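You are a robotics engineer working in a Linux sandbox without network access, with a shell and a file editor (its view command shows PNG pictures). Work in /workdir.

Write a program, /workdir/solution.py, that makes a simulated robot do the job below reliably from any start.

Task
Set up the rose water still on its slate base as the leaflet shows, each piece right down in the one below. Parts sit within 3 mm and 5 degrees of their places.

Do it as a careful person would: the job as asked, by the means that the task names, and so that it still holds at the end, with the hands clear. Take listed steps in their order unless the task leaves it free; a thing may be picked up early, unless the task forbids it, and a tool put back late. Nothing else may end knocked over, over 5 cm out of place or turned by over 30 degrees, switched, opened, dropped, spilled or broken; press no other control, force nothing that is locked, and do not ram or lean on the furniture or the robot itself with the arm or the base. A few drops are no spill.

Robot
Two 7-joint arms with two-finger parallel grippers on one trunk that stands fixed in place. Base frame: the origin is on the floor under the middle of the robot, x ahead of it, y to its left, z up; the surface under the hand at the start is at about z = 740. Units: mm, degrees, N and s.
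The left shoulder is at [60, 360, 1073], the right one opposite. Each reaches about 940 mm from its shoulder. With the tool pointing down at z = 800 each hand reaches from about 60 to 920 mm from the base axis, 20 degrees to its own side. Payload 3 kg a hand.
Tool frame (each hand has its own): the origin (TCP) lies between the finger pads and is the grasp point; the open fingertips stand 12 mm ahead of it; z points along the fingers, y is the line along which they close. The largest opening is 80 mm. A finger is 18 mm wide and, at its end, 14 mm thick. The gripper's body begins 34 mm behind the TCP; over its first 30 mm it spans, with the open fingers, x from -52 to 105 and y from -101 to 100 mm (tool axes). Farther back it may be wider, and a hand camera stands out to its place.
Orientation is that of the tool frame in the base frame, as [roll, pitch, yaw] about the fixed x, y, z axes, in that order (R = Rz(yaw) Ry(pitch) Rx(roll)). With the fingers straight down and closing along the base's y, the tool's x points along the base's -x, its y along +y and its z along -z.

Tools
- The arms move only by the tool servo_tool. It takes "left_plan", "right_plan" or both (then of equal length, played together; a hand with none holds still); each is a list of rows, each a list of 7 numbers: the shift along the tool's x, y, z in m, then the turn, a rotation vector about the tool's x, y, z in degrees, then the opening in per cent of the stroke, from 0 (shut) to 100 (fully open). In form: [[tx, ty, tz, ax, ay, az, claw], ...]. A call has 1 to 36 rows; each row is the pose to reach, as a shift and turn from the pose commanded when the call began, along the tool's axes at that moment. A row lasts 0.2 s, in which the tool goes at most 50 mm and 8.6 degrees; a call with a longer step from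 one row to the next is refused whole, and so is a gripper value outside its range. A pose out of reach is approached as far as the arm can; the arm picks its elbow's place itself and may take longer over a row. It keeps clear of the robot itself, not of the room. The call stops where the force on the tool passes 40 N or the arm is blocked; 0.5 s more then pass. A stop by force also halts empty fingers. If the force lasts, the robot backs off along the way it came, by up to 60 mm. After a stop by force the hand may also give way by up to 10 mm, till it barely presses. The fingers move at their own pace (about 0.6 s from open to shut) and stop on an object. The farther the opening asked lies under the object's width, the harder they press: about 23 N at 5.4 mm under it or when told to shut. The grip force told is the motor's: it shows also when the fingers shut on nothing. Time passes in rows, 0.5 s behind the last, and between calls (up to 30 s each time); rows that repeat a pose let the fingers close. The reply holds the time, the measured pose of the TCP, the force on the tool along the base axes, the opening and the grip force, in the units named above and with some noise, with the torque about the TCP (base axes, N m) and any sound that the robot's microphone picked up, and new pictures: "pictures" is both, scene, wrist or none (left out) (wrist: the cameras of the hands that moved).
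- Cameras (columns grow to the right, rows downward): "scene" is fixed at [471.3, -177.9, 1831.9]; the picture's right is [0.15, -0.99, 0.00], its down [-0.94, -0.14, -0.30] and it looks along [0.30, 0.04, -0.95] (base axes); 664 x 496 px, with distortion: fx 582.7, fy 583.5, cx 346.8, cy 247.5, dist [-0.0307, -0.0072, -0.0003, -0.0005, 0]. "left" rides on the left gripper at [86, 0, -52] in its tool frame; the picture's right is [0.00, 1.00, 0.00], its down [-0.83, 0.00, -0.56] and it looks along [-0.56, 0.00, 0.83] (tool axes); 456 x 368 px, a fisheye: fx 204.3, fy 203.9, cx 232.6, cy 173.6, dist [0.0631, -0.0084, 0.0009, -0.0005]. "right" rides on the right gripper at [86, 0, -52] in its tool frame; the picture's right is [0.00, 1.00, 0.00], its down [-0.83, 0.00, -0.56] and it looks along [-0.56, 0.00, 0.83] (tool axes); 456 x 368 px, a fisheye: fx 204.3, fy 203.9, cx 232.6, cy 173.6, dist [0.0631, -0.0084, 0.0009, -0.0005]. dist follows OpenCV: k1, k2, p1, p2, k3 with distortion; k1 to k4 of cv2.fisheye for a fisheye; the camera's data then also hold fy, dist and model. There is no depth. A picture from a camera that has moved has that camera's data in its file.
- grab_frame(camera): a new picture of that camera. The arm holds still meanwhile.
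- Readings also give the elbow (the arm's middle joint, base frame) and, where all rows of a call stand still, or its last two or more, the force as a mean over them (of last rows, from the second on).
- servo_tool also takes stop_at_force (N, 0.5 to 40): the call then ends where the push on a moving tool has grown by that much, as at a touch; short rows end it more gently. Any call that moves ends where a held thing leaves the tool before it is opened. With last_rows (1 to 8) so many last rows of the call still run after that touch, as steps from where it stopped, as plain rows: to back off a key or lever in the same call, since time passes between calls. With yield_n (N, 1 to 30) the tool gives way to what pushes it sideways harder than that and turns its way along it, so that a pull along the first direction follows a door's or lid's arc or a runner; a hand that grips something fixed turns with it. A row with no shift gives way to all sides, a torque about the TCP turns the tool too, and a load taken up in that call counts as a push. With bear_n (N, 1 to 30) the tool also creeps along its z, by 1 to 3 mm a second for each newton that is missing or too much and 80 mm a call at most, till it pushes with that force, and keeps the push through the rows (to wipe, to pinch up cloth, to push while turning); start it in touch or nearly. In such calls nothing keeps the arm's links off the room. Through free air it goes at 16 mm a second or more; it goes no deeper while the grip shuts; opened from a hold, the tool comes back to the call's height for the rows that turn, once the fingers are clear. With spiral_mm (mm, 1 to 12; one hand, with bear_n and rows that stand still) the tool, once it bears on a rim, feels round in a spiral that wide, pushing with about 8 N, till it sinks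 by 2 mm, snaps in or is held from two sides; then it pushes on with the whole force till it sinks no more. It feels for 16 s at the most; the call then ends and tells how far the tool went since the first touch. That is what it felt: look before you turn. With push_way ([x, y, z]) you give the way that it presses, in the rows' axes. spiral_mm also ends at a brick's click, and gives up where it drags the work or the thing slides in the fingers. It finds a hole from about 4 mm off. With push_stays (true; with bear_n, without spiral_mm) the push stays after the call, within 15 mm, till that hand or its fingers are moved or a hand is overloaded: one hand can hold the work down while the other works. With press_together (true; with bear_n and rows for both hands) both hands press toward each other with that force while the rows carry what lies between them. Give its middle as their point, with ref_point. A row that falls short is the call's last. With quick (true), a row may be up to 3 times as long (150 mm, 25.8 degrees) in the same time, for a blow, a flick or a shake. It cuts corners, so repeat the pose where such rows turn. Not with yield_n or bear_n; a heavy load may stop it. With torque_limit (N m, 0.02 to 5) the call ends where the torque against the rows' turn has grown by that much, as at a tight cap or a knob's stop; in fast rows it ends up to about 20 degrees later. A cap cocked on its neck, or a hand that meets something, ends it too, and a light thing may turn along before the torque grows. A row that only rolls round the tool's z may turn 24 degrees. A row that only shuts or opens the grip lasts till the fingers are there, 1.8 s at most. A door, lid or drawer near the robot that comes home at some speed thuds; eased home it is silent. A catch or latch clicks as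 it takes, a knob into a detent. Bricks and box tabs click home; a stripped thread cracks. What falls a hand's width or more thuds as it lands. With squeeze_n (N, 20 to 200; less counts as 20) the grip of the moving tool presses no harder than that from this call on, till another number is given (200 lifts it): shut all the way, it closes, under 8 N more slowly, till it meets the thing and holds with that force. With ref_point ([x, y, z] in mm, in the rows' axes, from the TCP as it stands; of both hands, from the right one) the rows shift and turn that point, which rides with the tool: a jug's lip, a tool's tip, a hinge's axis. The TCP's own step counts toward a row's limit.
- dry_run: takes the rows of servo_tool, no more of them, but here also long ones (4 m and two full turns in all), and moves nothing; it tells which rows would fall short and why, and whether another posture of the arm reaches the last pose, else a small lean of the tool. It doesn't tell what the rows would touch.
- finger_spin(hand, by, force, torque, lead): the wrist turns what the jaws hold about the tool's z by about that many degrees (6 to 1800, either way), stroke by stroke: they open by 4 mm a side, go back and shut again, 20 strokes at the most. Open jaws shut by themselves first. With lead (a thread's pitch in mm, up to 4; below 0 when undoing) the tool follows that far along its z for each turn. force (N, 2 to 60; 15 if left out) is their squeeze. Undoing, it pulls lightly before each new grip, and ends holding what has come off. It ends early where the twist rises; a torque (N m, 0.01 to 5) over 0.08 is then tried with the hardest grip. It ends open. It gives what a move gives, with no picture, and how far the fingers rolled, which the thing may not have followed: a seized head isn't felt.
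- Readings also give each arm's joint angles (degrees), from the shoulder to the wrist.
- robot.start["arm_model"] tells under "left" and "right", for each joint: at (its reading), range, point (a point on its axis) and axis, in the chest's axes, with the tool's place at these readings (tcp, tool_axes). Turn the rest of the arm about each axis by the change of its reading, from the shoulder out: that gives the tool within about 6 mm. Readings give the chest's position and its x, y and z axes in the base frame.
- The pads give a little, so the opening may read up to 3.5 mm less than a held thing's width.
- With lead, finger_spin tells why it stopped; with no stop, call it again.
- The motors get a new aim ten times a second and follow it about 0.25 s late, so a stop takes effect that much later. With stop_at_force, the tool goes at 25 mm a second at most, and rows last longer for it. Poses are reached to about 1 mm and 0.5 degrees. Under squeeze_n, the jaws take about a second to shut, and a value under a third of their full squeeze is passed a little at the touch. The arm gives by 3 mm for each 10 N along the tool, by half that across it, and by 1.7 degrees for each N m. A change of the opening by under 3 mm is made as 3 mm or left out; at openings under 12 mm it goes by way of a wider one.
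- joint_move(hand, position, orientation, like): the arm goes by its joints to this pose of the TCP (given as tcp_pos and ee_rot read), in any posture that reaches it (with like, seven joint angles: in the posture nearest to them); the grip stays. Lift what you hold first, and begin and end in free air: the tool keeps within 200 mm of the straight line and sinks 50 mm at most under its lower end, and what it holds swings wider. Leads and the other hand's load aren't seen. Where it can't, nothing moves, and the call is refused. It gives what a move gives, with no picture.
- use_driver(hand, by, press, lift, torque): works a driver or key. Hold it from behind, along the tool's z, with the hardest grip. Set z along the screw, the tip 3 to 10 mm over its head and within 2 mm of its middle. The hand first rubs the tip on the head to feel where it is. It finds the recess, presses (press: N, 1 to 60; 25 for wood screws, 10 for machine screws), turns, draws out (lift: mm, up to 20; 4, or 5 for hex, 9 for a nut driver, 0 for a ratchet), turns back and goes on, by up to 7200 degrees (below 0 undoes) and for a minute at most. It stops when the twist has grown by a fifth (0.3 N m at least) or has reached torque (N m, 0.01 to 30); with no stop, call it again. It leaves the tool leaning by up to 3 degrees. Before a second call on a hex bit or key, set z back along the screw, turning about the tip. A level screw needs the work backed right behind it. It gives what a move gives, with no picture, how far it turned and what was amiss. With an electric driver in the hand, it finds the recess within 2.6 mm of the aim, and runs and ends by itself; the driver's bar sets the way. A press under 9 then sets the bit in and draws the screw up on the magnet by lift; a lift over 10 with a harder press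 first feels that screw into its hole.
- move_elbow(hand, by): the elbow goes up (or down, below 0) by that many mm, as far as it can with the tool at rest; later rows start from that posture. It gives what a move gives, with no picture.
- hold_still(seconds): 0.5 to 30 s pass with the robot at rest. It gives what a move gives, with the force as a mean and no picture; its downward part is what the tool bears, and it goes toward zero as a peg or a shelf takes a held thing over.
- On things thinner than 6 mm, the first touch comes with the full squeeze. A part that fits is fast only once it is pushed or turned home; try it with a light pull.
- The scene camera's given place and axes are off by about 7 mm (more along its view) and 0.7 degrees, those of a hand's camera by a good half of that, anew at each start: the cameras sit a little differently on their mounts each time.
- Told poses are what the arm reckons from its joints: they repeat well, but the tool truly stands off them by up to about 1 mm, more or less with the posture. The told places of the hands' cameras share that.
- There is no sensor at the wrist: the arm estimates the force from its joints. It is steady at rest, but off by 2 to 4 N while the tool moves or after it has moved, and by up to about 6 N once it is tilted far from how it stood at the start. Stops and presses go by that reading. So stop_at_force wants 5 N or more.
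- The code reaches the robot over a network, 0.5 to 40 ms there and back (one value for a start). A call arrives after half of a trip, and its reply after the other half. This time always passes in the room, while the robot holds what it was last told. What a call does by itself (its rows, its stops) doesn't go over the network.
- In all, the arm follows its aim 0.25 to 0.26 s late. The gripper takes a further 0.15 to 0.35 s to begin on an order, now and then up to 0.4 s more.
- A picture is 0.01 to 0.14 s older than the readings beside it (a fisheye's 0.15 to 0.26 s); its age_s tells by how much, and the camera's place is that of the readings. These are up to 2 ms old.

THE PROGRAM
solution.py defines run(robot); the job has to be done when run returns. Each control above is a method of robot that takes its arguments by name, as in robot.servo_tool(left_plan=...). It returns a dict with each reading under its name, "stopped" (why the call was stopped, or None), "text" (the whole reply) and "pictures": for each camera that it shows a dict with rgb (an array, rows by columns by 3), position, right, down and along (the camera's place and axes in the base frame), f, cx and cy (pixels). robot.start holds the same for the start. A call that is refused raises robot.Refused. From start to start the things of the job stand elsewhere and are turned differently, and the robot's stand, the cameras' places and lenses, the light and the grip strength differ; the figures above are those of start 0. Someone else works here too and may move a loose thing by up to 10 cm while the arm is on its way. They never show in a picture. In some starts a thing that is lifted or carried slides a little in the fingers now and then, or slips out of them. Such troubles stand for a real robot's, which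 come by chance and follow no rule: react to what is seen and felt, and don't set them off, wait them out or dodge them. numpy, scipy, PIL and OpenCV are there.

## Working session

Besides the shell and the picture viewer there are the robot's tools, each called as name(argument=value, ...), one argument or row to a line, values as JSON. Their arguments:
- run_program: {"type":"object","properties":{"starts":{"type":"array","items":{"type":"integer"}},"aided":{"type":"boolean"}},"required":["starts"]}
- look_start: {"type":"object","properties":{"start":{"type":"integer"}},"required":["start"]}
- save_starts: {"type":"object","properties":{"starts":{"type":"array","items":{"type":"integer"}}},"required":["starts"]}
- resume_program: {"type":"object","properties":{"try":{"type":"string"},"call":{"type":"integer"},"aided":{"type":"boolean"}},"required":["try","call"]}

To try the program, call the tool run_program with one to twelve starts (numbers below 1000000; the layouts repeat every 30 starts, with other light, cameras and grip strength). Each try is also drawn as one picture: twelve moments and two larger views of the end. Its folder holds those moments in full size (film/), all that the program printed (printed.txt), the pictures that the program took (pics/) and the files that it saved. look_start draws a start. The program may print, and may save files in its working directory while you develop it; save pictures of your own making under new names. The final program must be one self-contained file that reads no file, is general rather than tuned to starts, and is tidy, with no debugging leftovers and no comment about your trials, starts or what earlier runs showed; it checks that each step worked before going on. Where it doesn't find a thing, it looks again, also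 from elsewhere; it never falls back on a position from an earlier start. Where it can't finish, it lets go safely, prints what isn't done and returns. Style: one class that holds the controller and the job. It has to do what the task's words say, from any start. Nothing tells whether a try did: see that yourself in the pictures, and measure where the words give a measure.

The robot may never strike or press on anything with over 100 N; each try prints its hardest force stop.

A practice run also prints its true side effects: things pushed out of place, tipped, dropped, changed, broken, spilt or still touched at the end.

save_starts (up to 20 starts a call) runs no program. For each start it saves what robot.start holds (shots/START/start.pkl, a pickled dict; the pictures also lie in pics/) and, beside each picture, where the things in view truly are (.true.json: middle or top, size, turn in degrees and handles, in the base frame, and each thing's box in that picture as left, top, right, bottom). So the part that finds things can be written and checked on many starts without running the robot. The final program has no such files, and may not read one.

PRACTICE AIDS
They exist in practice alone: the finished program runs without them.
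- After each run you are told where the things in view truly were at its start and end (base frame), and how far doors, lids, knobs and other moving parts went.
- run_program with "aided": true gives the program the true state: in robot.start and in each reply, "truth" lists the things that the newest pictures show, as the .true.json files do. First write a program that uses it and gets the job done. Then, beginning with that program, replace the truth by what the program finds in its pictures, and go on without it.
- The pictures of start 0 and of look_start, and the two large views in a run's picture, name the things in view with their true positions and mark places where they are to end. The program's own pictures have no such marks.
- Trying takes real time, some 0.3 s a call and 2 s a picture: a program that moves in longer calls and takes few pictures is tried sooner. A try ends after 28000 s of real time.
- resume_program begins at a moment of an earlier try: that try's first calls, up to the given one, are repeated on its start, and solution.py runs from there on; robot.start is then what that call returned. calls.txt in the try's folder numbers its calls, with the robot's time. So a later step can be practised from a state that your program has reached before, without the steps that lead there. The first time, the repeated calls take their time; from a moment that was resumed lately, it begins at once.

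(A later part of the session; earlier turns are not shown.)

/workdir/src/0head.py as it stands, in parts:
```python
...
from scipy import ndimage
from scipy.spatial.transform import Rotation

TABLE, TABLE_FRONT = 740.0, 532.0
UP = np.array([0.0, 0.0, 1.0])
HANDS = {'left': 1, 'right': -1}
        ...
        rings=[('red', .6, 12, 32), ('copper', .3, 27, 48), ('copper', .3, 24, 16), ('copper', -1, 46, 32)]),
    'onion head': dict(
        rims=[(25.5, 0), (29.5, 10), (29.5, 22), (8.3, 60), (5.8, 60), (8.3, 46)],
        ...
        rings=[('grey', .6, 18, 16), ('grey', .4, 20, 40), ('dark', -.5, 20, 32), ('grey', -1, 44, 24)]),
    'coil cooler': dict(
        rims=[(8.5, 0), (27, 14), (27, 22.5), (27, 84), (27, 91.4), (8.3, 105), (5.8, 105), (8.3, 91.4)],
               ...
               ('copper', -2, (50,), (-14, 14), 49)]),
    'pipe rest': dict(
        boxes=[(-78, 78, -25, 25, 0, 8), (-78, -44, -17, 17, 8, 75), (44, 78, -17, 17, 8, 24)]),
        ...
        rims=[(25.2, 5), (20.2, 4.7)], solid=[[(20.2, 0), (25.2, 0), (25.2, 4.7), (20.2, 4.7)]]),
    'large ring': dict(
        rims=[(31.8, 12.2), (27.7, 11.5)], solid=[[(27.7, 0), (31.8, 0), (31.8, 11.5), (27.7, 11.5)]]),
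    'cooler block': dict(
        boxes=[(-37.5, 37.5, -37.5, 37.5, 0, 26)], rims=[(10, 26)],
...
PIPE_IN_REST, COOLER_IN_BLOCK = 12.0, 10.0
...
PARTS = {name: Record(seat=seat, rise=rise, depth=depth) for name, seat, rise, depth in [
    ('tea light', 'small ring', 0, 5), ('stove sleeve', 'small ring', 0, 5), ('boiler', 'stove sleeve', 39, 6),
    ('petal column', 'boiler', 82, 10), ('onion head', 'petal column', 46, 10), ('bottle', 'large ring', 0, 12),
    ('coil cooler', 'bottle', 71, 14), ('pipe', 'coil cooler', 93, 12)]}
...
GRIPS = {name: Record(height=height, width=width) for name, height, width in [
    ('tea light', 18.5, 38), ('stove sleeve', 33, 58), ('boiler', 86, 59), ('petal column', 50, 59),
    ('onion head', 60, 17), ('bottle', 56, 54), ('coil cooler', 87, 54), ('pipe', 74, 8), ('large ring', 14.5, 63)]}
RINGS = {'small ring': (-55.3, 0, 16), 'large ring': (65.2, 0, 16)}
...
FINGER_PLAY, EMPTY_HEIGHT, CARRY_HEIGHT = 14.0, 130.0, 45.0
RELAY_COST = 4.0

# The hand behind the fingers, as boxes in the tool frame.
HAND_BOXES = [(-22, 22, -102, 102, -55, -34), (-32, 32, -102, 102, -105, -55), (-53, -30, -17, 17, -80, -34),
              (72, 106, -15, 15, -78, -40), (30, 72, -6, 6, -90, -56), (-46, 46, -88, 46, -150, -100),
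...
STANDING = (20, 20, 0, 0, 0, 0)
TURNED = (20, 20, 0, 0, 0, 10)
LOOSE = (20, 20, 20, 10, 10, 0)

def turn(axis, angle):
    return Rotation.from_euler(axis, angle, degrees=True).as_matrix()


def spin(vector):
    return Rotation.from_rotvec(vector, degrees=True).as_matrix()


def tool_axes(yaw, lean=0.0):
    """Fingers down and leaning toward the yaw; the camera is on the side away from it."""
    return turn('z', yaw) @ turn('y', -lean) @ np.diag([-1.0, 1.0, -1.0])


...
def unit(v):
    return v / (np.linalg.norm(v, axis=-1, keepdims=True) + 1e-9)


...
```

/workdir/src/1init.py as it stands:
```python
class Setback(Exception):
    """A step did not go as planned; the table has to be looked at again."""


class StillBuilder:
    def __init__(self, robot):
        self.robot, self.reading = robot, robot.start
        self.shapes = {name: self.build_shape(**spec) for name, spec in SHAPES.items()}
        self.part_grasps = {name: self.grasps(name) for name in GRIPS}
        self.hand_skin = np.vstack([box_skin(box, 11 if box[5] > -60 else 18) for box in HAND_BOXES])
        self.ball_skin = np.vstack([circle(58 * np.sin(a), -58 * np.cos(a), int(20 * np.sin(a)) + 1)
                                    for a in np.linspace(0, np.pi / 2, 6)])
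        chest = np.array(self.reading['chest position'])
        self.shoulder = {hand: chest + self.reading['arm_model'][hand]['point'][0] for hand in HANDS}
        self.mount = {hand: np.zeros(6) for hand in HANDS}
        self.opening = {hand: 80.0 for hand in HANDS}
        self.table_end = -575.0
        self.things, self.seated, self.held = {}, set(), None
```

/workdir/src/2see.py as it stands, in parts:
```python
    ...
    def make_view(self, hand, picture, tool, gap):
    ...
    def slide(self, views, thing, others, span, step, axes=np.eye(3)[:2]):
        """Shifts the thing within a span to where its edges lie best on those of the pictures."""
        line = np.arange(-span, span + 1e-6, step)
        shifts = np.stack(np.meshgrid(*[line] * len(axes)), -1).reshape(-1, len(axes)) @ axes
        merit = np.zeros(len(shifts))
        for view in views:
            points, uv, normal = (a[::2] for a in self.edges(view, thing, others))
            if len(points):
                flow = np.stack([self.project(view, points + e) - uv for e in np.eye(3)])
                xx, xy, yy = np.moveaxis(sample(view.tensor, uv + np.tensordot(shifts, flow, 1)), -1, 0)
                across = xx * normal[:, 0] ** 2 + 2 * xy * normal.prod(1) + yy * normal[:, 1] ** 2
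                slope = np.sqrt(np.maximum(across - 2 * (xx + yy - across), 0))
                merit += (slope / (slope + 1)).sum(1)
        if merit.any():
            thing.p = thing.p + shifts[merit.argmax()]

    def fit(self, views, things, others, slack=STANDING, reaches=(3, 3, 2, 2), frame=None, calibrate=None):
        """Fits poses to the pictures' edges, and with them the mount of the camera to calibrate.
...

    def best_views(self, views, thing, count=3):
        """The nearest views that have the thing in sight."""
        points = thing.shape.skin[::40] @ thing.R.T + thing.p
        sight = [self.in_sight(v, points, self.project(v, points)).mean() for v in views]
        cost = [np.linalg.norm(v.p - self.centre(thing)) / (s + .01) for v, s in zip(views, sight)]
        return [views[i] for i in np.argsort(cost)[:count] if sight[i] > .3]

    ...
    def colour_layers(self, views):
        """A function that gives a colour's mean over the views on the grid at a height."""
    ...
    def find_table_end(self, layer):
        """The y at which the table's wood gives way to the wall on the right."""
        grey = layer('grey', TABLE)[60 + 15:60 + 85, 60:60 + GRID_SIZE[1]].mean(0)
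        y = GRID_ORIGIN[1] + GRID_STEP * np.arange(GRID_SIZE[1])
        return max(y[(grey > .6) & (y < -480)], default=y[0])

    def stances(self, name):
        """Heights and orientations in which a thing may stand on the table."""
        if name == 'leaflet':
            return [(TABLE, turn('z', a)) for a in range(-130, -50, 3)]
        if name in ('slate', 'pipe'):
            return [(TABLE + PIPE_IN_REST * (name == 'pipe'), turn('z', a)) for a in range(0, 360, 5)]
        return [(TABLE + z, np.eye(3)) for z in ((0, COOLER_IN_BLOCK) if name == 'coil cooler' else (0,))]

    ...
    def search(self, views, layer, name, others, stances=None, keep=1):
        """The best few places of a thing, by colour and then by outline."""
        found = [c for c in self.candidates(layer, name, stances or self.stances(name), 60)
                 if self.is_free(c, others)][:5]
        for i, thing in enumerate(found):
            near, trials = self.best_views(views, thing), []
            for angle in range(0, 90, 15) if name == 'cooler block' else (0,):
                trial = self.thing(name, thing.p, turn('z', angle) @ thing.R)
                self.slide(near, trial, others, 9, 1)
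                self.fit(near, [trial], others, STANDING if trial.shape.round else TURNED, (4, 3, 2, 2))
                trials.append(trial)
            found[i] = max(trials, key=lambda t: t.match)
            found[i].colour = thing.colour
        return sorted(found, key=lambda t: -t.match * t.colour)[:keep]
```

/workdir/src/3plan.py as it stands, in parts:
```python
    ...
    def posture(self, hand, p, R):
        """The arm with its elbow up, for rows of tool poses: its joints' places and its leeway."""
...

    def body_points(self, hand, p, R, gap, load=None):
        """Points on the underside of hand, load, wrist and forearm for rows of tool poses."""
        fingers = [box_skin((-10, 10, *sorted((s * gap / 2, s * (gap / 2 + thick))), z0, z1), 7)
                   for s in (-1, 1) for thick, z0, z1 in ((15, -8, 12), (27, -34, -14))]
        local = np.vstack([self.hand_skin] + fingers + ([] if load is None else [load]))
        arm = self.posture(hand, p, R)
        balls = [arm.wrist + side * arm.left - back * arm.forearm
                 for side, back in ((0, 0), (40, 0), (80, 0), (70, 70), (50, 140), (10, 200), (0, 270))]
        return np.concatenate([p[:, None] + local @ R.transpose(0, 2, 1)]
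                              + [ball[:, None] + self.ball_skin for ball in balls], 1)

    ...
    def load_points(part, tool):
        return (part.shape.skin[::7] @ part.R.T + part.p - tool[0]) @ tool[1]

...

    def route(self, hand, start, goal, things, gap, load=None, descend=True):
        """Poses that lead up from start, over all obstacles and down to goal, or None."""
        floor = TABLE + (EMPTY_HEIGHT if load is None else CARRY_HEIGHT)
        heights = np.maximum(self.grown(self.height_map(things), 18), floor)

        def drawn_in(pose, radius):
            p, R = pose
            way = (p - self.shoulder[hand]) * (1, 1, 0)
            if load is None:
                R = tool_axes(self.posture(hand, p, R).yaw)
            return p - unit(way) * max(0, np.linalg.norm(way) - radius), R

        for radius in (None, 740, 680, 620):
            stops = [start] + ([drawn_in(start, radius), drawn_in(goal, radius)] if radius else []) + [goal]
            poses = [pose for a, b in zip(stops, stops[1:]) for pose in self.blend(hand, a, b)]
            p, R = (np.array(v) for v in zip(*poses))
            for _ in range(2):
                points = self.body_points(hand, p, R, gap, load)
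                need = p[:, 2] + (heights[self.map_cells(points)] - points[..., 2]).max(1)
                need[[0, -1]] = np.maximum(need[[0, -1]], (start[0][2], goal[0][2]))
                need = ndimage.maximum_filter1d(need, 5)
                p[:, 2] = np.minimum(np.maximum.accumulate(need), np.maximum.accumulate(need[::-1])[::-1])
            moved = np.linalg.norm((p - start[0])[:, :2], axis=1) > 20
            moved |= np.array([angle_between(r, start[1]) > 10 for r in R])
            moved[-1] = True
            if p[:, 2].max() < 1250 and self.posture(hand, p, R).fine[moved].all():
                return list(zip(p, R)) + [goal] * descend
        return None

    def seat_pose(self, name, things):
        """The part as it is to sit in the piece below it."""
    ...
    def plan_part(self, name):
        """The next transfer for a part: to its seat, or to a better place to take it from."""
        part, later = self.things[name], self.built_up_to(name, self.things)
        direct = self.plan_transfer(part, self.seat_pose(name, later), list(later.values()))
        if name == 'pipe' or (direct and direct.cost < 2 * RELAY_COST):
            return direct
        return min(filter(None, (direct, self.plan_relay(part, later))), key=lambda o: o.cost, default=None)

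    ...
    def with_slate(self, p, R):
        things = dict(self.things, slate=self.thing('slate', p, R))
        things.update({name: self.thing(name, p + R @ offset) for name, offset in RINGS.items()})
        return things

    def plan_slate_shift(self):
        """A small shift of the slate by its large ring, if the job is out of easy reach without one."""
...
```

```bash
cd /workdir/src; python3 - <<'EOF'
s=open('3plan.py').read()
s=s.replace("""                p[:, 2] = np.minimum(np.maximum.accumulate(need), np.maximum.accumulate(need[::-1])[::-1])
""","""                need = np.minimum(np.maximum.accumulate(need), np.maximum.accumulate(need[::-1])[::-1])
                p[:, 2] = (need - 20 * np.abs(np.subtract.outer(*[np.arange(len(p))] * 2))).max(1)
""")
s=s.replace("gap, load=None, descend=True):\n        \"\"\"Poses that lead up from start, over all obstacles and down to goal, or None.","gap, load=None):\n        \"\"\"Poses from above start to above goal that clear all obstacles, or None.")
s=s.replace("return list(zip(p, R)) + [goal] * descend","return list(zip(p, R))")
open('3plan.py','w').write(s)
s=open('2see.py').read()
s=s.replace("""        if merit.any():
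""","""        merit *= 1 - .1 * (shifts ** 2).sum(1) / span ** 2
        if merit.any():
""")
s=s.replace("""            near, trials = self.best_views(views, thing), []
            for angle in range(0, 90, 15) if name == 'cooler block' else (0,):
                trial = self.thing(name, thing.p, turn('z', angle) @ thing.R)
                self.slide(near, trial, others, 9, 1)
                self.fit(near, [trial], others, STANDING if trial.shape.round else TURNED, (4, 3, 2, 2))
                trials.append(trial)
""","""            near, trials = self.best_views(views, thing), [thing]
            if name == 'cooler block':
                trials = [self.thing(name, thing.p, turn('z', a)) for a in range(0, 90, 15)]
            elif name == 'coil cooler' and not stances:
                trials = [self.thing(name, (*thing.p[:2], z), R) for z, R in self.stances(name)]
            for trial in trials:
                self.settle(near, trial, others, 9)
""")
s=s.replace("""    def best_views(""","""    def settle(self, views, thing, others, span):
        \"\"\"Measures a thing that stands at a known height, from a rough place.\"\"\"
        self.slide(views, thing, others, span, span / 12)
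        self.fit(views, [thing], others, STANDING if thing.shape.round else TURNED, (4, 3, 2, 2))

    def best_views(""")
s=s.replace("""            found[i] = max(trials, key=lambda t: t.match)
            found[i].colour = thing.colour
""","""            found[i] = max(trials, key=lambda t: t.match)
            found[i].colour = thing.colour
""")
open('2see.py','w').write(s)
s=open('0head.py').read()
s=s.replace("LOOSE = (20, 20, 20, 10, 10, 0)","LOOSE = (20, 20, 5, 5, 5, 0)\nIN_HAND = (3, .5, 1.5, .5, 1.5, .5)")
s=s.replace("RELAY_COST = 4.0","""RELAY_COST = 4.0
SURVEY = [(640, 380), (770, 320), (750, 70), (640, 150)]
PARK = {'left': (390, 500, 1080), 'right': (400, -370, 1080)}
GOOD_MATCH = .38""")
open('0head.py','w').write(s)
EOF
cat > 4move.py <<'EOF'
    # ---------------------------------------------------------------- moving

    def pose(self, hand):
        return np.array(self.reading[hand + '_tcp_pos'], float), turn('xyz', self.reading[hand + '_ee_rot'])

    def gap(self, hand):
        return self.reading[hand + '_finger_gap']

    def scenery(self):
        return [t for t in self.things.values() if not (self.held and t is self.held.part)]

    def hold(self, hand, part):
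        """Ties the part to the tool as both stand now."""
        p, R = self.pose(hand)
        self.held = Record(hand=hand, part=part, p=(part.p - p) @ R, R=R.T @ part.R, gap=self.gap(hand))

    def servo(self, hand, poses, **options):
        """Plays one row for each pose. Returns whether they all ran."""
        while poses:
            p0, R0 = self.pose(hand)
            turns = [Rotation.from_matrix(R0.T @ R).as_rotvec(degrees=True) for _, R in poses[:35]]
            count = next((k for k, t in enumerate(turns) if np.linalg.norm(t) > 150), len(turns))
            rows = [[*map(float, (p - p0) @ R0 / 1000), *map(float, t), self.opening[hand] / .8]
                    for (p, _), t in zip(poses[:count], turns)]
            self.reading = self.robot.servo_tool(**{hand + '_plan': rows + rows[-1:]}, **options)
            stopped, held, poses = self.reading['stopped'], self.held, poses[count:]
            if held and held.hand == hand:
                p, R = self.pose(hand)
                held.part.p, held.part.R = p + R @ held.p, R @ held.R
                if 'left the tool' in str(stopped) or self.gap(hand) < held.gap - max(4, .3 * held.gap):
                    self.held = None
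                    raise Setback(f'the {held.part.name} slipped out of the fingers')
            if stopped:
                return False
        return True

    @staticmethod
    def spaced(poses, step):
        """Rows along the poses, at most a step apart."""
        p, R = (np.array(v) for v in zip(*poses))
        turns = Rotation.from_matrix(R)
        effort = np.maximum(np.linalg.norm(np.diff(p, axis=0), axis=1) / step,
                            np.degrees((turns[:-1].inv() * turns[1:]).magnitude()) / min(7, step / 2))
        marks = np.r_[0, np.cumsum(effort + 1e-6)]
        stops = np.linspace(0, marks[-1], int(marks[-1]) + 2)[1:]
        return list(zip(np.c_[tuple(np.interp(stops, marks, axis) for axis in p.T)],
                        Slerp(marks, turns)(stops).as_matrix()))

    def shift(self, hand, by, step, **options):
        """Moves the tool in a straight line without turning it. Returns whether it got there."""
        p, R = self.pose(hand)
        return self.servo(hand, self.spaced([(p, R), (p + by, R)], step), **options)

    def travel(self, hand, goal):
        """Goes to the goal, or to the lowest clear place above it. Returns False if there is no way."""
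        start, carrying = self.pose(hand), self.held and self.held.hand == hand
        load = self.load_points(self.held.part, start) if carrying else None
        gap = self.gap(hand) if carrying else max(self.gap(hand), self.opening[hand])
        poses = self.route(hand, start, goal, self.scenery(), gap, load)
        if poses is None:
            return False
        step = 24 if carrying else 40
        rows = self.spaced([start, poses[0]], step)
        rows = rows + rows[-1:] if poses[0][0][2] > start[0][2] + 2 else []
        if not self.servo(hand, rows + self.spaced(poses if rows else [start] + poses[1:], step)):
            raise Setback(f'the {hand} arm met something on its way')
        return np.linalg.norm(self.pose(hand)[0] - poses[-1][0]) < 6

    def go(self, hand, goal):
        if not self.travel(hand, goal):
            raise Setback(f'the {hand} hand found no way')

    def set_jaws(self, hand, opening):
        self.opening[hand] = min(opening, 80.0)
        self.servo(hand, [self.pose(hand)])

    def facing(self, hand, p, yaw=0.0):
        """An upright tool pose at p, with the yaw counted from the arm's direction."""
        way = np.array(p) - self.shoulder[hand]
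        return np.array(p, float), tool_axes(np.degrees(np.arctan2(way[1], way[0])) + yaw)

    def park(self, hand):
        goal = self.facing(hand, PARK[hand])
        p, R = self.pose(hand)
        if np.linalg.norm(p - goal[0]) > 10 and not self.travel(hand, goal):
            p, R = self.pose(hand)
            self.shift(hand, UP * max(0, 1050 - p[2]) + (self.shoulder[hand] - p) * (.1, .1, 0), 20, stop_at_force=15)
            self.go(hand, goal)

    def use(self, hand):
        """Clears the other arm out of the way."""
        self.park('left' if hand == 'right' else 'right')

    def look(self, hand):
        picture = self.robot.grab_frame(camera=hand)['pictures'][hand]
        return self.make_view(hand, picture, self.pose(hand), self.gap(hand))

EOF
cat > 5job.py <<'EOF'
    # ---------------------------------------------------------------- taking stock

    def survey(self, height=1000):
        """Pictures of the whole table, by each hand from its own side."""
        views = []
        for hand, side in HANDS.items():
            self.use(hand)
            self.opening[hand] = 80.0
            for x, y in SURVEY:
                if self.travel(hand, (np.array([x, side * y, height], float), tool_axes(0))):
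                    views.append(self.look(hand))
        return views

    def calibrate(self, hand, views):
        """Measures how the hand's camera sits, from three sides of the slate. Returns the new views."""
        self.use(hand)
        slate, near = self.things['slate'], []
        way = (slate.p - self.shoulder[hand]) * (1, 1, 0)
        p = self.shoulder[hand] + unit(way) * min(np.linalg.norm(way), 770)
        for yaw in (-75, 0, 75):
            if self.travel(hand, self.facing(hand, (*p[:2], TABLE + 160), yaw * HANDS[hand])):
                near.append(self.look(hand))
        views = near + self.best_views([v for v in views if v.hand == hand], slate, 2)
        self.fit(views, [slate], [], TURNED, (12, 12, 8, 8, 5), calibrate=hand)
        self.things = self.with_slate(slate.p, slate.R)
        self.fit(views, [self.things[n] for n in ('slate', *RINGS)], [], TURNED, (4, 3, 3, 2, 2), calibrate=hand)
        if self.things['slate'].match < .55:
            raise Setback('the slate was not where it had been seen')
        return near

    def find(self, views, layer, name, stances=None, least=GOOD_MATCH):
        """Enters the thing's best place among the known things, if it is a good one."""
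        self.things.pop(name, None)
        for thing in self.search(views, layer, name, list(self.things.values()), stances):
            if thing.match > least:
                self.things[name] = thing
        return self.things.get(name)

    def find_fixtures(self, views):
        """Finds the slate and the leaflets, and with the slate's help calibrates the cameras."""
        layer = self.colour_layers(views)
        self.things, self.table_end = {}, self.find_table_end(layer)
        if not self.find(views, layer, 'slate', least=.15):
            raise Setback('the slate was not found')
        for k, leaflet in enumerate(self.search(views, layer, 'leaflet', [], keep=4)):
            if k == 0 or (leaflet.match > .5 and abs(leaflet.p[1] - self.things['leaflet'].p[1]) > 450):
                self.things.setdefault('leaflet' if k == 0 else 'other leaflet', leaflet)
        views = views + [view for hand in ('right', 'left') for view in self.calibrate(hand, views)]
        for leaflet in (t for t in self.things.values() if t.name == 'leaflet'):
            self.settle(self.best_views(views, leaflet), leaflet, [], 9)
        return views

    def find_loose_things(self, views):
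        layer = self.colour_layers(views)
        for name in FINDING_ORDER + ('pipe rest',):
            if name not in self.seated:
                self.things.pop(name, None)
        for name in FINDING_ORDER:
            if name in self.seated:
                continue
            cooler = self.things.get('coil cooler')
            if name == 'cooler block' and cooler and abs(cooler.p[2] - TABLE - COOLER_IN_BLOCK) < 1:
                trials = [self.thing(name, (*cooler.p[:2], TABLE), turn('z', a)) for a in range(0, 90, 10)]
                for trial in trials:
                    self.fit(self.best_views(views, trial), [trial], [cooler], (1, 1, 0, 0, 0, 10))
                self.things[name] = max(trials, key=lambda t: t.match)
                continue
            thing = self.find(views, layer, name, least=.2 if name == 'rose' else GOOD_MATCH)
            if thing and name == 'pipe':
                self.things['pipe rest'] = self.thing('pipe rest', thing.p - PIPE_IN_REST * UP, thing.R)

    def take_stock(self, attempt):
        """Looks over the table and finds everything on it anew."""
        views = self.survey(1000 - 45 * (attempt % 3))
        if not self.calibrated:
            views = self.find_fixtures(views)
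            self.calibrated = True
        self.find_loose_things(views)
        missing = [name for name in PARTS if name not in self.things]
        if missing:
            raise Setback('not found: ' + ', '.join(missing))

    # ---------------------------------------------------------------- handling

    def take(self, hand, part, tool):
        """Grips the part with the tool pose planned for it, after a look from just above."""
        width, planned = GRIPS[part.name].width, self.thing(part.name, part.p, part.R)
        self.use(hand)
        self.opening[hand] = min(80.0, width + FINGER_PLAY)
        self.go(hand, tool)
        view = self.look(hand)
        self.settle([view], part, self.scenery(), 8)
        self.note('hover', part, planned)
        if part.match < GOOD_MATCH:
            raise Setback(f'the {part.name} is not where it was')
        swing = part.R @ planned.R.T
        p, R = part.p + swing @ (tool[0] - planned.p), swing @ tool[1]
        above = np.r_[p[:2], self.pose(hand)[0][2]]
        rows = self.spaced([self.pose(hand), (above, R)], 8) + self.spaced([(above, R), (p, R)], 4)
        if not self.servo(hand, rows, stop_at_force=8) and np.linalg.norm(self.pose(hand)[0] - p) > 2:
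            if not self.shift(hand, p - self.pose(hand)[0], 1.5, stop_at_force=8):
                self.shift(hand, 60 * UP, 10)
                raise Setback(f'the hand met something on its way down to the {part.name}')
        self.set_jaws(hand, 0)
        view, planned = self.look(hand), self.thing(part.name, part.p, part.R)
        self.settle([view], part, self.scenery(), 3)
        self.note('grip', part, planned)
        if abs(self.gap(hand) - width + 1) > 3.5:
            self.set_jaws(hand, width + FINGER_PLAY + 6)
            self.shift(hand, 60 * UP, 10)
            raise Setback(f'the fingers did not close on the {part.name}')
        self.hold(hand, part)

    def let_go(self, hand):
        width, self.held = self.gap(hand), None
        self.set_jaws(hand, width + FINGER_PLAY + 1)
        self.shift(hand, 50 * UP, 10)

    def measure_load(self, view):
        """Measures how the part sits in the fingers now."""
        part = self.held.part
        before = self.thing(part.name, part.p, part.R)
        self.fit([view], [part], [], IN_HAND, (6, 4, 3, 2, 2), frame=view.tool)
        self.note('load', part, before)
        self.hold(view.hand, part)

    def measure_seat(self, name, views):
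        """Measures the piece, or for the pipe the two pieces, that the part goes into."""
        for seat in ('onion head', 'coil cooler') if name == 'pipe' else (PARTS[name].seat,):
            seat = self.things[seat]
            before = self.thing(seat.name, seat.p, seat.R)
            self.settle(views, seat, list(self.things.values()), 4)
            self.note('seat', seat, before)
            if seat.match < GOOD_MATCH:
                raise Setback(f'the {seat.name} is not where it was')

    def tool_for(self, target, lift):
        """The tool pose that holds the load in line with the target, so far above it."""
        part, (p, R) = self.held.part, self.pose(self.held.hand)
        if part.shape.round:
            swing = np.degrees(np.cross(part.R[:, 2], target.R[:, 2]))
        else:
            swing = Rotation.from_matrix(target.R @ part.R.T).as_rotvec(degrees=True)
        swing = spin(swing * (np.linalg.norm(swing) > .5))
        return target.p + lift * UP + swing @ (p - part.p), swing @ R

    def bring(self, target, lift):
        hand = self.held.hand
        goal = self.tool_for(target, lift)
        over = np.r_[goal[0][:2], max(goal[0][2], self.pose(hand)[0][2])], goal[1]
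        self.servo(hand, self.spaced([self.pose(hand), over], 8) + self.spaced([over, goal], 4), stop_at_force=8)

    def press_down(self, target, force=6):
        """Lowers the load till it bears on something. Returns how far it then stands above the target."""
        part = self.held.part
        self.shift(self.held.hand, target.p - 2.5 * UP - part.p, 1, stop_at_force=force)
        return part.p[2] - target.p[2]

    def insert(self, hand, part, tool):
        """Carries the held part to its seat and sets it right down in it."""
        name, depth, views = part.name, PARTS[part.name].depth, []
        for side in (1, -1):
            if self.travel(hand, (tool[0] + side * 62 * tool[1][:, 1] * (1, 1, 0) + (depth + 20) * UP, tool[1])):
                views.append(self.look(hand))
        self.go(hand, (tool[0] + (depth + 10) * UP, tool[1]))
        for nudge in NUDGES:
            view = self.look(hand)
            self.measure_load(view)
            self.measure_seat(name, views + [view])
            target = self.seat_pose(name, self.things)
            target.p[:2] += nudge
            self.bring(target, depth + 4)
            short = self.press_down(target)
            self.note('press', part, target)
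            if 1.5 < short and abs(short - depth) > 1.5:
                short = self.press_down(target, 10)
                self.note('press2', part, target)
            if short <= 1.5:
                return
            self.shift(hand, (depth + 12 - short) * UP, 4)
        raise Setback(f'the {name} did not go into its seat')

    def sits_right(self, name, views):
        """Measures a placed part and tells whether it sits right down in its seat."""
        part, target = self.things[name], self.seat_pose(name, self.things)
        trial = self.thing(name, part.p, part.R)
        self.fit(views, [trial], [t for t in self.scenery() if t is not part], LOOSE, (6, 4, 3, 2, 2))
        self.note('placed', trial, target)
        tilt = np.degrees(np.arccos(min(1, trial.R[2, 2])))
        if trial.match > GOOD_MATCH and tilt < 4 and np.linalg.norm(trial.p - target.p) < 3:
            part.p, part.R = np.r_[trial.p[:2], target.p[2]], target.R
            self.fit(views, [part], self.scenery())
            return True
        return False

    def transfer(self, part, plan):
        """Takes the part and puts it in its seat or, if the plan has a target, on the table there."""
        hand = plan.hand
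        self.take(hand, part, plan.take)
        self.shift(hand, 16 * UP, 4)
        if plan.target:
            self.go(hand, plan.put)
            self.stand_on_table(plan.target)
            return
        self.insert(hand, part, plan.put)
        self.let_go(hand)
        if not self.sits_right(part.name, [self.look(hand)]):
            raise Setback(f'the {part.name} does not sit right')
        self.seated.add(part.name)

    def stand_on_table(self, target):
        hand, part = self.held.hand, self.held.part
        self.measure_load(self.look(hand))
        self.bring(target, 6)
        self.press_down(self.thing(part.name, target.p - 3 * UP))
        self.let_go(hand)
        part.p[2], part.R = TABLE, np.eye(3)

    def shift_slate(self, plan):
        """Draws the slate a little nearer by its large ring."""
        hand = plan.hand
        self.take(hand, self.things['large ring'], plan.take)
        self.held, start = None, self.pose(hand)
        goal = start[0] + plan.put[0] - plan.take[0], plan.put[1]
        self.servo(hand, self.spaced([start, goal], 3), stop_at_force=25)
        self.let_go(hand)
        self.things = self.with_slate(plan.target.p, plan.target.R)
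        self.settle([self.look(hand)], self.things['slate'], [], 8)
        self.things = self.with_slate(self.things['slate'].p, self.things['slate'].R)

    # ---------------------------------------------------------------- the job

    def remaining(self):
        return [name for name in PARTS if name not in self.seated]

    def build(self):
        if not self.seated and not self.slate_shifted:
            plan = self.plan_slate_shift()
            if plan:
                self.slate_shifted = True
                self.shift_slate(plan)
        for name in self.remaining()[1:]:
            plan = self.plan_part(name)
            if plan and plan.target:
                self.transfer(self.things[name], plan)
        for name in self.remaining():
            for _ in range(3):
                plan = self.plan_part(name)
                if plan is None:
                    raise Setback(f'no way was found to move the {name}')
                self.note('plan', self.things[name], plan)
                self.transfer(self.things[name], plan)
                if name in self.seated:
                    break
            else:
                raise Setback(f'the {name} could not be brought to its seat')

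    def run(self):
        for attempt in range(2):
            try:
                self.take_stock(attempt)
                self.build()
                break
            except Setback as setback:
                print(f'Setback: {setback}.')
                break
        print('remaining', self.remaining())

    def note(self, *a):
        pass


EOF
cat > 9run.py <<'EOF'
def run(robot):
    StillBuilder(robot).run()
EOF
python3 - <<'EOF'
s=open('0head.py').read()
s=s.replace("import Rotation\n","import Rotation, Slerp\n")
s=s.replace("GOOD_MATCH = .38","""GOOD_MATCH = .38
FINDING_ORDER = ('boiler', 'coil cooler', 'onion head', 'rose', 'petal column', 'pipe', 'stove sleeve', 'tea light',
                 'bottle', 'glass dome', 'cooler block')
NUDGES = [(0, 0), (0, 0), (1, 0), (-1, 0), (0, 1), (0, -1), (1.4, 1.4), (-1.4, -1.4), (1.4, -1.4), (-1.4, 1.4)]""")
open('0head.py','w').write(s)
s=open('1init.py').read()
s=s.replace("        self.things, self.seated","        self.calibrated = self.slate_shifted = False\n        self.things, self.seated")
open('1init.py','w').write(s)
EOF
cat > ../dev/tail.py <<'EOF'
import pickle as _pk, time as _tm
_TN={'tea light':'tea light','stove sleeve':'stove sleeve','boiler':'copper boiler','petal column':'petal column','onion head':'onion head','bottle':'rose water bottle','coil cooler':'coil cooler','pipe':'swan neck pipe'}
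class _Rec:
    def __init__(s,robot):
        s._r=robot; s.start=robot.start; s.Refused=robot.Refused; s.f=open('rec.pkl','wb'); s.log=open('log.txt','w'); _pk.dump(dict(robot.start),s.f); s.n=0; s.pics=0
    def __getattr__(s,name):
        def call(**kw):
            r=getattr(s._r,name)(**kw); s.n+=1; s.pics+=name=='grab_frame'
            _pk.dump((name,kw,dict(r)),s.f); s.f.flush()
            if r.get('stopped'): print('   call',s.n,str(r['stopped'])[:150],file=s.log,flush=True)
            return r
        return call
class _Dbg(StillBuilder):
    def note(s,tag,a,b=None):
        r=s.robot; f=lambda v:'['+' '.join('%.1f'%x for x in v)+']'
        if tag=='plan':
            R=b.take[1]; line='%s %s lean %.0f cost %.1f yaw %.0f->%.0f %s'%(f(a.p),b.hand,np.degrees(np.arccos(min(1,-R[2,2])))*(1 if R[2,0]<0 else -1),b.cost,s.posture(b.hand,*b.take).yaw,s.posture(b.hand,*b.put).yaw,f(b.target.p) if b.target else '')
        elif b is None: line='%s m%.2f axis %s'%(f(a.p),a.match,f(a.R[:,2]*57.3))
        else:
            d=Rotation.from_matrix(a.R@b.R.T).as_rotvec(degrees=True) if not a.shape.round else np.degrees(np.cross(b.R[:,2],a.R[:,2]))
            line='d%s r%s m%.2f n%d'%(f(a.p-b.p),f(d),a.match,getattr(a,'seen',0))
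            if tag in('placed','grip'): line+=' at'+f(a.p)
            if tag=='grip': line+=' gap %.1f %.1f'%(s.gap('left'),s.gap('right'))
        print('%3d/%2d %4.0fs %-6s %-6s %s'%(r.n,r.pics,s.reading['time_s'],a.name[:6],tag,line),file=r.log,flush=True)
def run(robot):
    t=_tm.process_time(); r=_Rec(robot); b=_Dbg(r)
    try: b.run()
    finally: print('cpu %.0f'%(_tm.process_time()-t),{h:m.round(2).tolist() for h,m in b.mount.items()},file=r.log,flush=True)
EOF
cat > ../mk.sh <<'EOF'
#!/bin/bash
cd /workdir
if [ "$1" = final ]; then cat src/[0-9]*.py > solution.py; else cat src/[0-8]*.py dev/tail.py > solution.py; fi
python3 -c "import ast;ast.parse(open('solution.py').read())" && wc -l solution.py
EOF
chmod +x ../mk.sh; ../mk.sh
```

```text
1235 solution.py
```

run_program(
  starts=[25,1],
)

```text
start 25: the program ran to its end; ended at 230 s after 134 calls; force stops 0; side effects: none; picture: runs/011_start25/film.png
truly, at the start (base frame, mm): slate base middle [712.0, 5.0, 754.0], turned -86.0 degrees; tea light middle [829.0, 161.0, 748.0], turned 145.0 degrees; stove sleeve middle [821.0, 404.0, 762.0], turned 162.0 degrees; copper boiler middle [625.0, 323.0, 786.0], turned 65.0 degrees; petal column middle [578.0, 18.0, 768.0], turned -162.0 degrees; onion head middle [747.0, 262.0, 770.0], turned -80.0 degrees; rose water bottle middle [632.0, -275.0, 782.0], turned -164.0 degrees; coil cooler middle [609.0, -178.0, 802.0], turned -91.0 degrees; swan neck pipe middle [764.0, -273.0, 802.0], turned -93.0 degrees; rose head middle [651.0, 606.0, 788.0], turned -50.0 degrees; cooler block middle [609.0, -178.0, 753.0], turned -91.0 degrees; rose block middle [650.0, 605.0, 755.0], turned -90.0 degrees; name plate middle [660.0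, 500.0, 765.0], turned -90.0 degrees; plate block middle [660.0, 500.0, 750.0], turned -90.0 degrees; pipe rest middle [764.0, -273.0, 777.0], turned -93.0 degrees; marble plinth middle [770.0, 745.0, 767.0], turned -90.0 degrees
truly, at the end (base frame, mm): slate base middle [712.0, 5.0, 754.0], turned -86.0 degrees; stove sleeve middle [708.0, 59.0, 778.0], turned 162.0 degrees; copper boiler middle [708.0, 59.0, 839.0], turned 65.0 degrees; petal column middle [707.0, 58.0, 903.0], turned -162.0 degrees; onion head middle [707.0, 59.0, 951.0], turned -79.0 degrees; rose water bottle middle [716.0, -60.0, 799.0], turned -176.0 degrees; coil cooler middle [609.0, -178.0, 802.0], turned -91.0 degrees; swan neck pipe middle [764.0, -273.0, 802.0], turned -93.0 degrees; cooler block middle [609.0, -178.0, 753.0], turned -91.0 degrees; pipe rest middle [764.0, -273.0, 777.0], turned -93.0 degrees; leaflet middle [924.0, -330.0, 873.0], turned -87.0 degrees; rose head middle [651.0, 606.0, 788.0], turned -50.0 degrees; name plate middle [660.0, 500.0, 765.0], turned -90.0 degrees; plate block middle [660.0, 500.0, 750.0], turned -90.0 degrees; rose block middle [650.0, 605.0, 755.0], turned -90.0 degrees
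Setback: the bottle does not sit right.
remaining ['bottle', 'coil cooler', 'pipe']

start 1: the program ran to its end; ended at 179 s after 109 calls; force stops 0; side effects: still stove is still touched; picture: runs/011_start1/film.png
truly, at the start (base frame, mm): slate base middle [756.0, -1.0, 754.0], turned -84.0 degrees; tea light middle [869.0, 221.0, 748.0], turned -127.0 degrees; stove sleeve middle [660.0, 222.0, 762.0], turned 35.0 degrees; copper boiler middle [666.0, 370.0, 786.0], turned -20.0 degrees; petal column middle [773.0, 247.0, 768.0], turned -163.0 degrees; onion head middle [815.0, 383.0, 770.0], turned -60.0 degrees; rose water bottle middle [914.0, -143.0, 782.0], turned -170.0 degrees; coil cooler middle [603.0, -321.0, 792.0], turned -154.0 degrees; swan neck pipe middle [744.0, -235.0, 802.0], turned -87.0 degrees; cooler block middle [630.0, -185.0, 753.0], turned -90.0 degrees; pipe rest middle [744.0, -235.0, 777.0], turned -87.0 degrees; name plate middle [660.0, 500.0, 765.0], turned -90.0 degrees; plate block middle [660.0, 500.0, 750.0], turned -90.0 degrees; rose head middle [651.0, 606.0, 788.0], turned -50.0 degrees; glass dome middle [800.0, 555.0, 822.0], turned -90.0 degrees
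truly, at the end (base frame, mm): slate base middle [756.0, -1.0, 754.0], turned -84.0 degrees; tea light middle [752.0, 54.0, 764.0], turned -152.0 degrees; stove sleeve middle [750.0, 54.0, 788.0], turned 35.0 degrees; copper boiler middle [666.0, 370.0, 786.0], turned -20.0 degrees; petal column middle [773.0, 247.0, 768.0], turned -163.0 degrees; onion head middle [815.0, 383.0, 770.0], turned -60.0 degrees; rose water bottle middle [914.0, -143.0, 782.0], turned -170.0 degrees; coil cooler middle [603.0, -321.0, 792.0], turned -154.0 degrees; swan neck pipe middle [744.0, -235.0, 802.0], turned -87.0 degrees; pipe rest middle [744.0, -235.0, 777.0], turned -87.0 degrees; cooler block middle [630.0, -185.0, 753.0], turned -90.0 degrees; leaflet middle [1106.0, -188.0, 873.0], turned -91.0 degrees; ribbon reel middle [1140.0, 215.0, 754.0], turned -50.0 degrees
Setback: the stove sleeve did not go into its seat.
remaining ['stove sleeve', 'boiler', 'petal column', 'onion head', 'bottle', 'coil cooler', 'pipe']
```

```bash
cd /workdir; cat runs/011_start25/log.txt | cut -c1-130; echo; head -32 runs/011_start1/log.txt | cut -c1-130; du -sh runs/011_start25; wc -l src/*
```

```text
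 31/14   48s tea li plan   [829.9 161.6 740.0] left lean 6 cost 0.2 yaw -12->-12 
 33/15   57s tea li hover  d[0.4 -1.4 0.0] r[-0.0 -0.0 0.0] m0.84 n82
 36/16   66s tea li grip   d[1.7 -0.5 -0.0] r[-0.0 -0.0 0.0] m0.66 n46 at[832.0 159.6 740.0] gap 34.8 80.1
 43/19   74s tea li load   d[-0.1 -0.1 -0.2] r[-0.1 -0.5 -0.0] m0.83 n46
 43/19   74s small  seat   d[0.8 0.6 0.0] r[-0.0 0.0 0.0] m0.67 n270
 45/19   79s tea li press  d[0.7 0.0 -0.5] r[-0.1 -0.4 0.0] m0.83 n46
 48/20   82s tea li placed d[0.9 -0.6 -1.0] r[-0.4 -1.8 0.0] m0.94 n59 at[710.4 59.1 755.0]
 48/20   82s stove  plan   [820.8 402.6 740.0] left lean 0 cost 0.0 yaw -48->-48 
 50/21   86s stove  hover  d[-0.2 -0.5 -0.0] r[-0.0 0.0 -0.0] m0.72 n235
 53/22   94s stove  grip   d[1.1 -0.3 0.0] r[0.0 0.0 -0.0] m0.54 n167 at[821.7 401.8 740.0] gap 58.0 80.1
 60/25  104s stove  load   d[-0.2 0.3 0.8] r[-0.2 -0.2 0.0] m0.53 n149
 60/25  104s small  seat   d[-0.5 -1.6 0.0] r[0.0 0.0 -0.0] m0.77 n173
   call 62 stopped in row 14 (left hand): the force on the tool changed by as much as was asked; the commanded pose now lies on th
 62/25  109s stove  press  d[0.2 0.1 0.7] r[0.1 0.0 -0.0] m0.53 n149
 65/26  112s stove  placed d[-1.0 0.7 1.1] r[0.4 0.3 -0.0] m0.56 n204 at[708.0 58.7 757.1]
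 65/26  112s boiler plan   [624.6 322.3 740.0] left lean 0 cost 0.0 yaw -60->-60 
 67/27  116s boiler hover  d[1.3 -0.2 0.0] r[-0.0 0.0 -0.0] m0.73 n212
 70/28  121s boiler grip   d[0.9 0.3 0.0] r[0.0 0.0 -0.0] m0.56 n160 at[626.7 322.3 740.0] gap 58.0 80.1
 77/31  130s boiler load   d[-0.4 0.8 0.3] r[0.4 0.2 0.0] m0.62 n160
 77/31  130s stove  seat   d[-0.4 -0.2 0.0] r[0.0 0.0 0.0] m0.45 n217
 79/31  135s boiler press  d[0.8 0.2 -1.4] r[0.2 -0.0 0.0] m0.62 n160
 82/32  139s boiler placed d[-0.9 0.1 -1.3] r[0.3 0.7 -0.0] m0.71 n212 at[707.4 57.7 793.7]
 82/32  139s petal  plan   [578.2 17.7 740.0] left lean -0 cost 0.0 yaw 12->12 
 84/33  142s petal  hover  d[0.5 -0.2 -0.0] r[0.0 -0.0 -0.0] m0.72 n302
 87/34  150s petal  grip   d[0.2 -0.4 0.0] r[-0.0 -0.0 -0.0] m0.71 n263 at[578.9 17.1 740.0] gap 58.8 80.1
 94/37  158s petal  load   d[0.5 -0.1 0.3] r[0.1 -0.4 -0.0] m0.72 n271
 94/37  158s boiler seat   d[-0.1 -0.7 -0.0] r[0.0 -0.0 -0.0] m0.67 n455
 96/37  164s petal  press  d[0.1 0.2 -1.5] r[0.0 -0.6 0.0] m0.72 n271
 99/38  168s petal  placed d[1.0 -0.3 -2.6] r[-0.4 -1.5 0.0] m0.76 n295 at[708.7 57.0 874.4]
 99/38  168s onion  plan   [746.8 260.7 740.0] left lean 0 cost 0.0 yaw -60->-60 
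101/39  171s onion  hover  d[0.7 0.3 -0.0] r[-0.0 -0.0 -0.0] m0.68 n160
104/40  177s onion  grip   d[1.7 0.0 0.0] r[0.0 0.0 -0.0] m0.66 n132 at[749.2 261.0 740.0] gap 16.1 80.1
111/43  186s onion  load   d[-0.6 0.4 0.6] r[0.1 0.2 -0.0] m0.70 n133
111/43  186s petal  seat   d[-1.1 0.2 -0.0] r[-0.0 -0.0 0.0] m0.61 n623
113/43  192s onion  press  d[-0.3 0.2 -1.5] r[0.0 0.1 -0.0] m0.70 n133
116/44  195s onion  placed d[-0.0 0.2 -0.0] r[-1.0 -0.8 0.0] m0.55 n157 at[707.2 57.3 923.0]
116/44  195s bottle plan   [632.5 -276.2 740.0] right lean 6 cost 0.6 yaw 108->96 
119/45  203s bottle hover  d[-1.1 1.0 0.0] r[0.0 -0.0 0.0] m0.64 n193
122/46  211s bottle grip   d[-0.6 -0.6 0.0] r[0.0 -0.0 -0.0] m0.57 n131 at[630.8 -275.8 740.0] gap 31.2 53.6
129/49  220s bottle load   d[-0.1 0.1 0.5] r[0.2 -0.0 0.0] m0.58 n131
129/49  220s large  seat   d[-0.3 0.9 -0.0] r[-0.0 -0.0 0.0] m0.83 n311
   call 131 stopped in row 21 (right hand): the force on the tool changed by as much as was asked; the commanded pose now lies on 
131/49  227s bottle press  d[0.3 0.4 0.4] r[0.5 -0.1 0.0] m0.58 n131
134/50  230s bottle placed d[-0.7 2.8 -1.2] r[1.5 -0.2 0.0] m0.68 n191 at[714.9 -57.3 754.8]
cpu 12 {'left': [-3.06, 2.99, 0.52, -0.08, 0.08, 0.04], 'right': [0.38, -1.47, 1.39, -0.4, 0.34, -0.31]}

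 31/14   47s tea li plan   [870.4 221.1 740.0] left lean -12 cost 5.0 yaw -169->-192 
 34/15   67s tea li hover  d[-0.9 0.6 -0.0] r[-0.0 0.0 -0.0] m0.78 n82
 37/16   76s tea li grip   d[-1.7 0.5 0.0] r[0.0 0.0 -0.0] m0.90 n51 at[867.7 222.2 740.0] gap 36.0 80.1
 44/19   84s tea li load   d[-0.6 0.2 0.2] r[0.1 0.4 0.0] m0.81 n54
 44/19   84s small  seat   d[-1.0 0.1 0.0] r[-0.0 -0.0 0.0] m0.89 n192
 46/19   90s tea li press  d[0.5 -0.2 0.4] r[-0.1 -0.1 0.0] m0.81 n54
 49/20   93s tea li placed d[1.5 -0.1 0.8] r[0.0 -0.2 0.0] m0.84 n68 at[751.5 54.6 756.8]
 49/20   93s stove  plan   [660.7 222.6 740.0] left lean 0 cost 0.1 yaw 36->36 
 52/21  102s stove  hover  d[0.2 -0.2 0.0] r[0.0 0.0 0.0] m0.73 n236
 55/22  110s stove  grip   d[-0.5 0.8 0.0] r[0.0 0.0 0.0] m0.61 n174 at[660.4 223.2 740.0] gap 58.5 80.1
 60/24  117s stove  load   d[-0.1 -0.0 0.0] r[-0.0 0.1 0.0] m0.26 n160
 60/24  117s small  seat   d[1.4 -0.2 0.0] r[-0.0 0.0 -0.0] m0.76 n114
   call 62 stopped in row 5 (left hand): the force on the tool changed by as much as was asked; the commanded pose now lies on the
 62/24  120s stove  press  d[0.8 0.0 8.4] r[-0.1 0.2 0.0] m0.26 n160
   call 63 stopped in row 6 (left hand): the force on the tool changed by as much as was asked; the commanded pose now lies on the
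 63/24  122s stove  press2 d[0.7 0.1 8.4] r[-0.1 0.3 0.0] m0.26 n160
 65/25  124s stove  load   d[0.0 0.2 -0.0] r[-0.0 0.2 -0.0] m0.29 n173
 65/25  124s small  seat   d[0.1 -0.5 -0.0] r[-0.0 -0.0 0.0] m0.56 n63
   call 67 stopped in row 6 (left hand): the force on the tool changed by as much as was asked; the commanded pose now lies on the
 67/25  127s stove  press  d[0.3 0.4 8.3] r[0.1 0.0 -0.0] m0.29 n173
   call 68 stopped in row 5 (left hand): the force on the tool changed by as much as was asked; the commanded pose now lies on the
 68/25  128s stove  press2 d[-0.2 0.3 8.3] r[0.1 0.0 -0.0] m0.29 n173
 70/26  130s stove  load   d[0.5 0.5 -0.1] r[-0.1 0.2 0.0] m0.30 n173
 70/26  130s small  seat   d[0.1 0.4 -0.0] r[0.0 -0.0 0.0] m0.63 n57
   call 72 stopped in row 4 (left hand): the force on the tool changed by as much as was asked; the commanded pose now lies on the
 72/26  132s stove  press  d[-0.1 0.4 8.4] r[0.1 0.2 -0.0] m0.30 n173
   call 73 stopped in row 6 (left hand): the force on the tool changed by as much as was asked; the commanded pose now lies on the
 73/26  134s stove  press2 d[-0.1 0.4 8.4] r[0.1 0.2 -0.0] m0.30 n173
 75/27  135s stove  load   d[0.2 0.2 -0.1] r[-0.0 0.1 0.0] m0.28 n173
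 75/27  135s small  seat   d[-0.0 -0.1 -0.0] r[0.0 -0.0 0.0] m0.61 n59
   call 77 stopped in row 6 (left hand): the force on the tool changed by as much as was asked; the commanded pose now lies on the
 77/27  138s stove  press  d[0.8 0.4 8.5] r[0.1 0.4 -0.0] m0.28 n173
45M	runs/011_start25
  189 src/0head.py
   20 src/1init.py
  359 src/2see.py
  270 src/3plan.py
   97 src/4move.py
  272 src/5job.py
    2 src/9run.py
 1209 total
```

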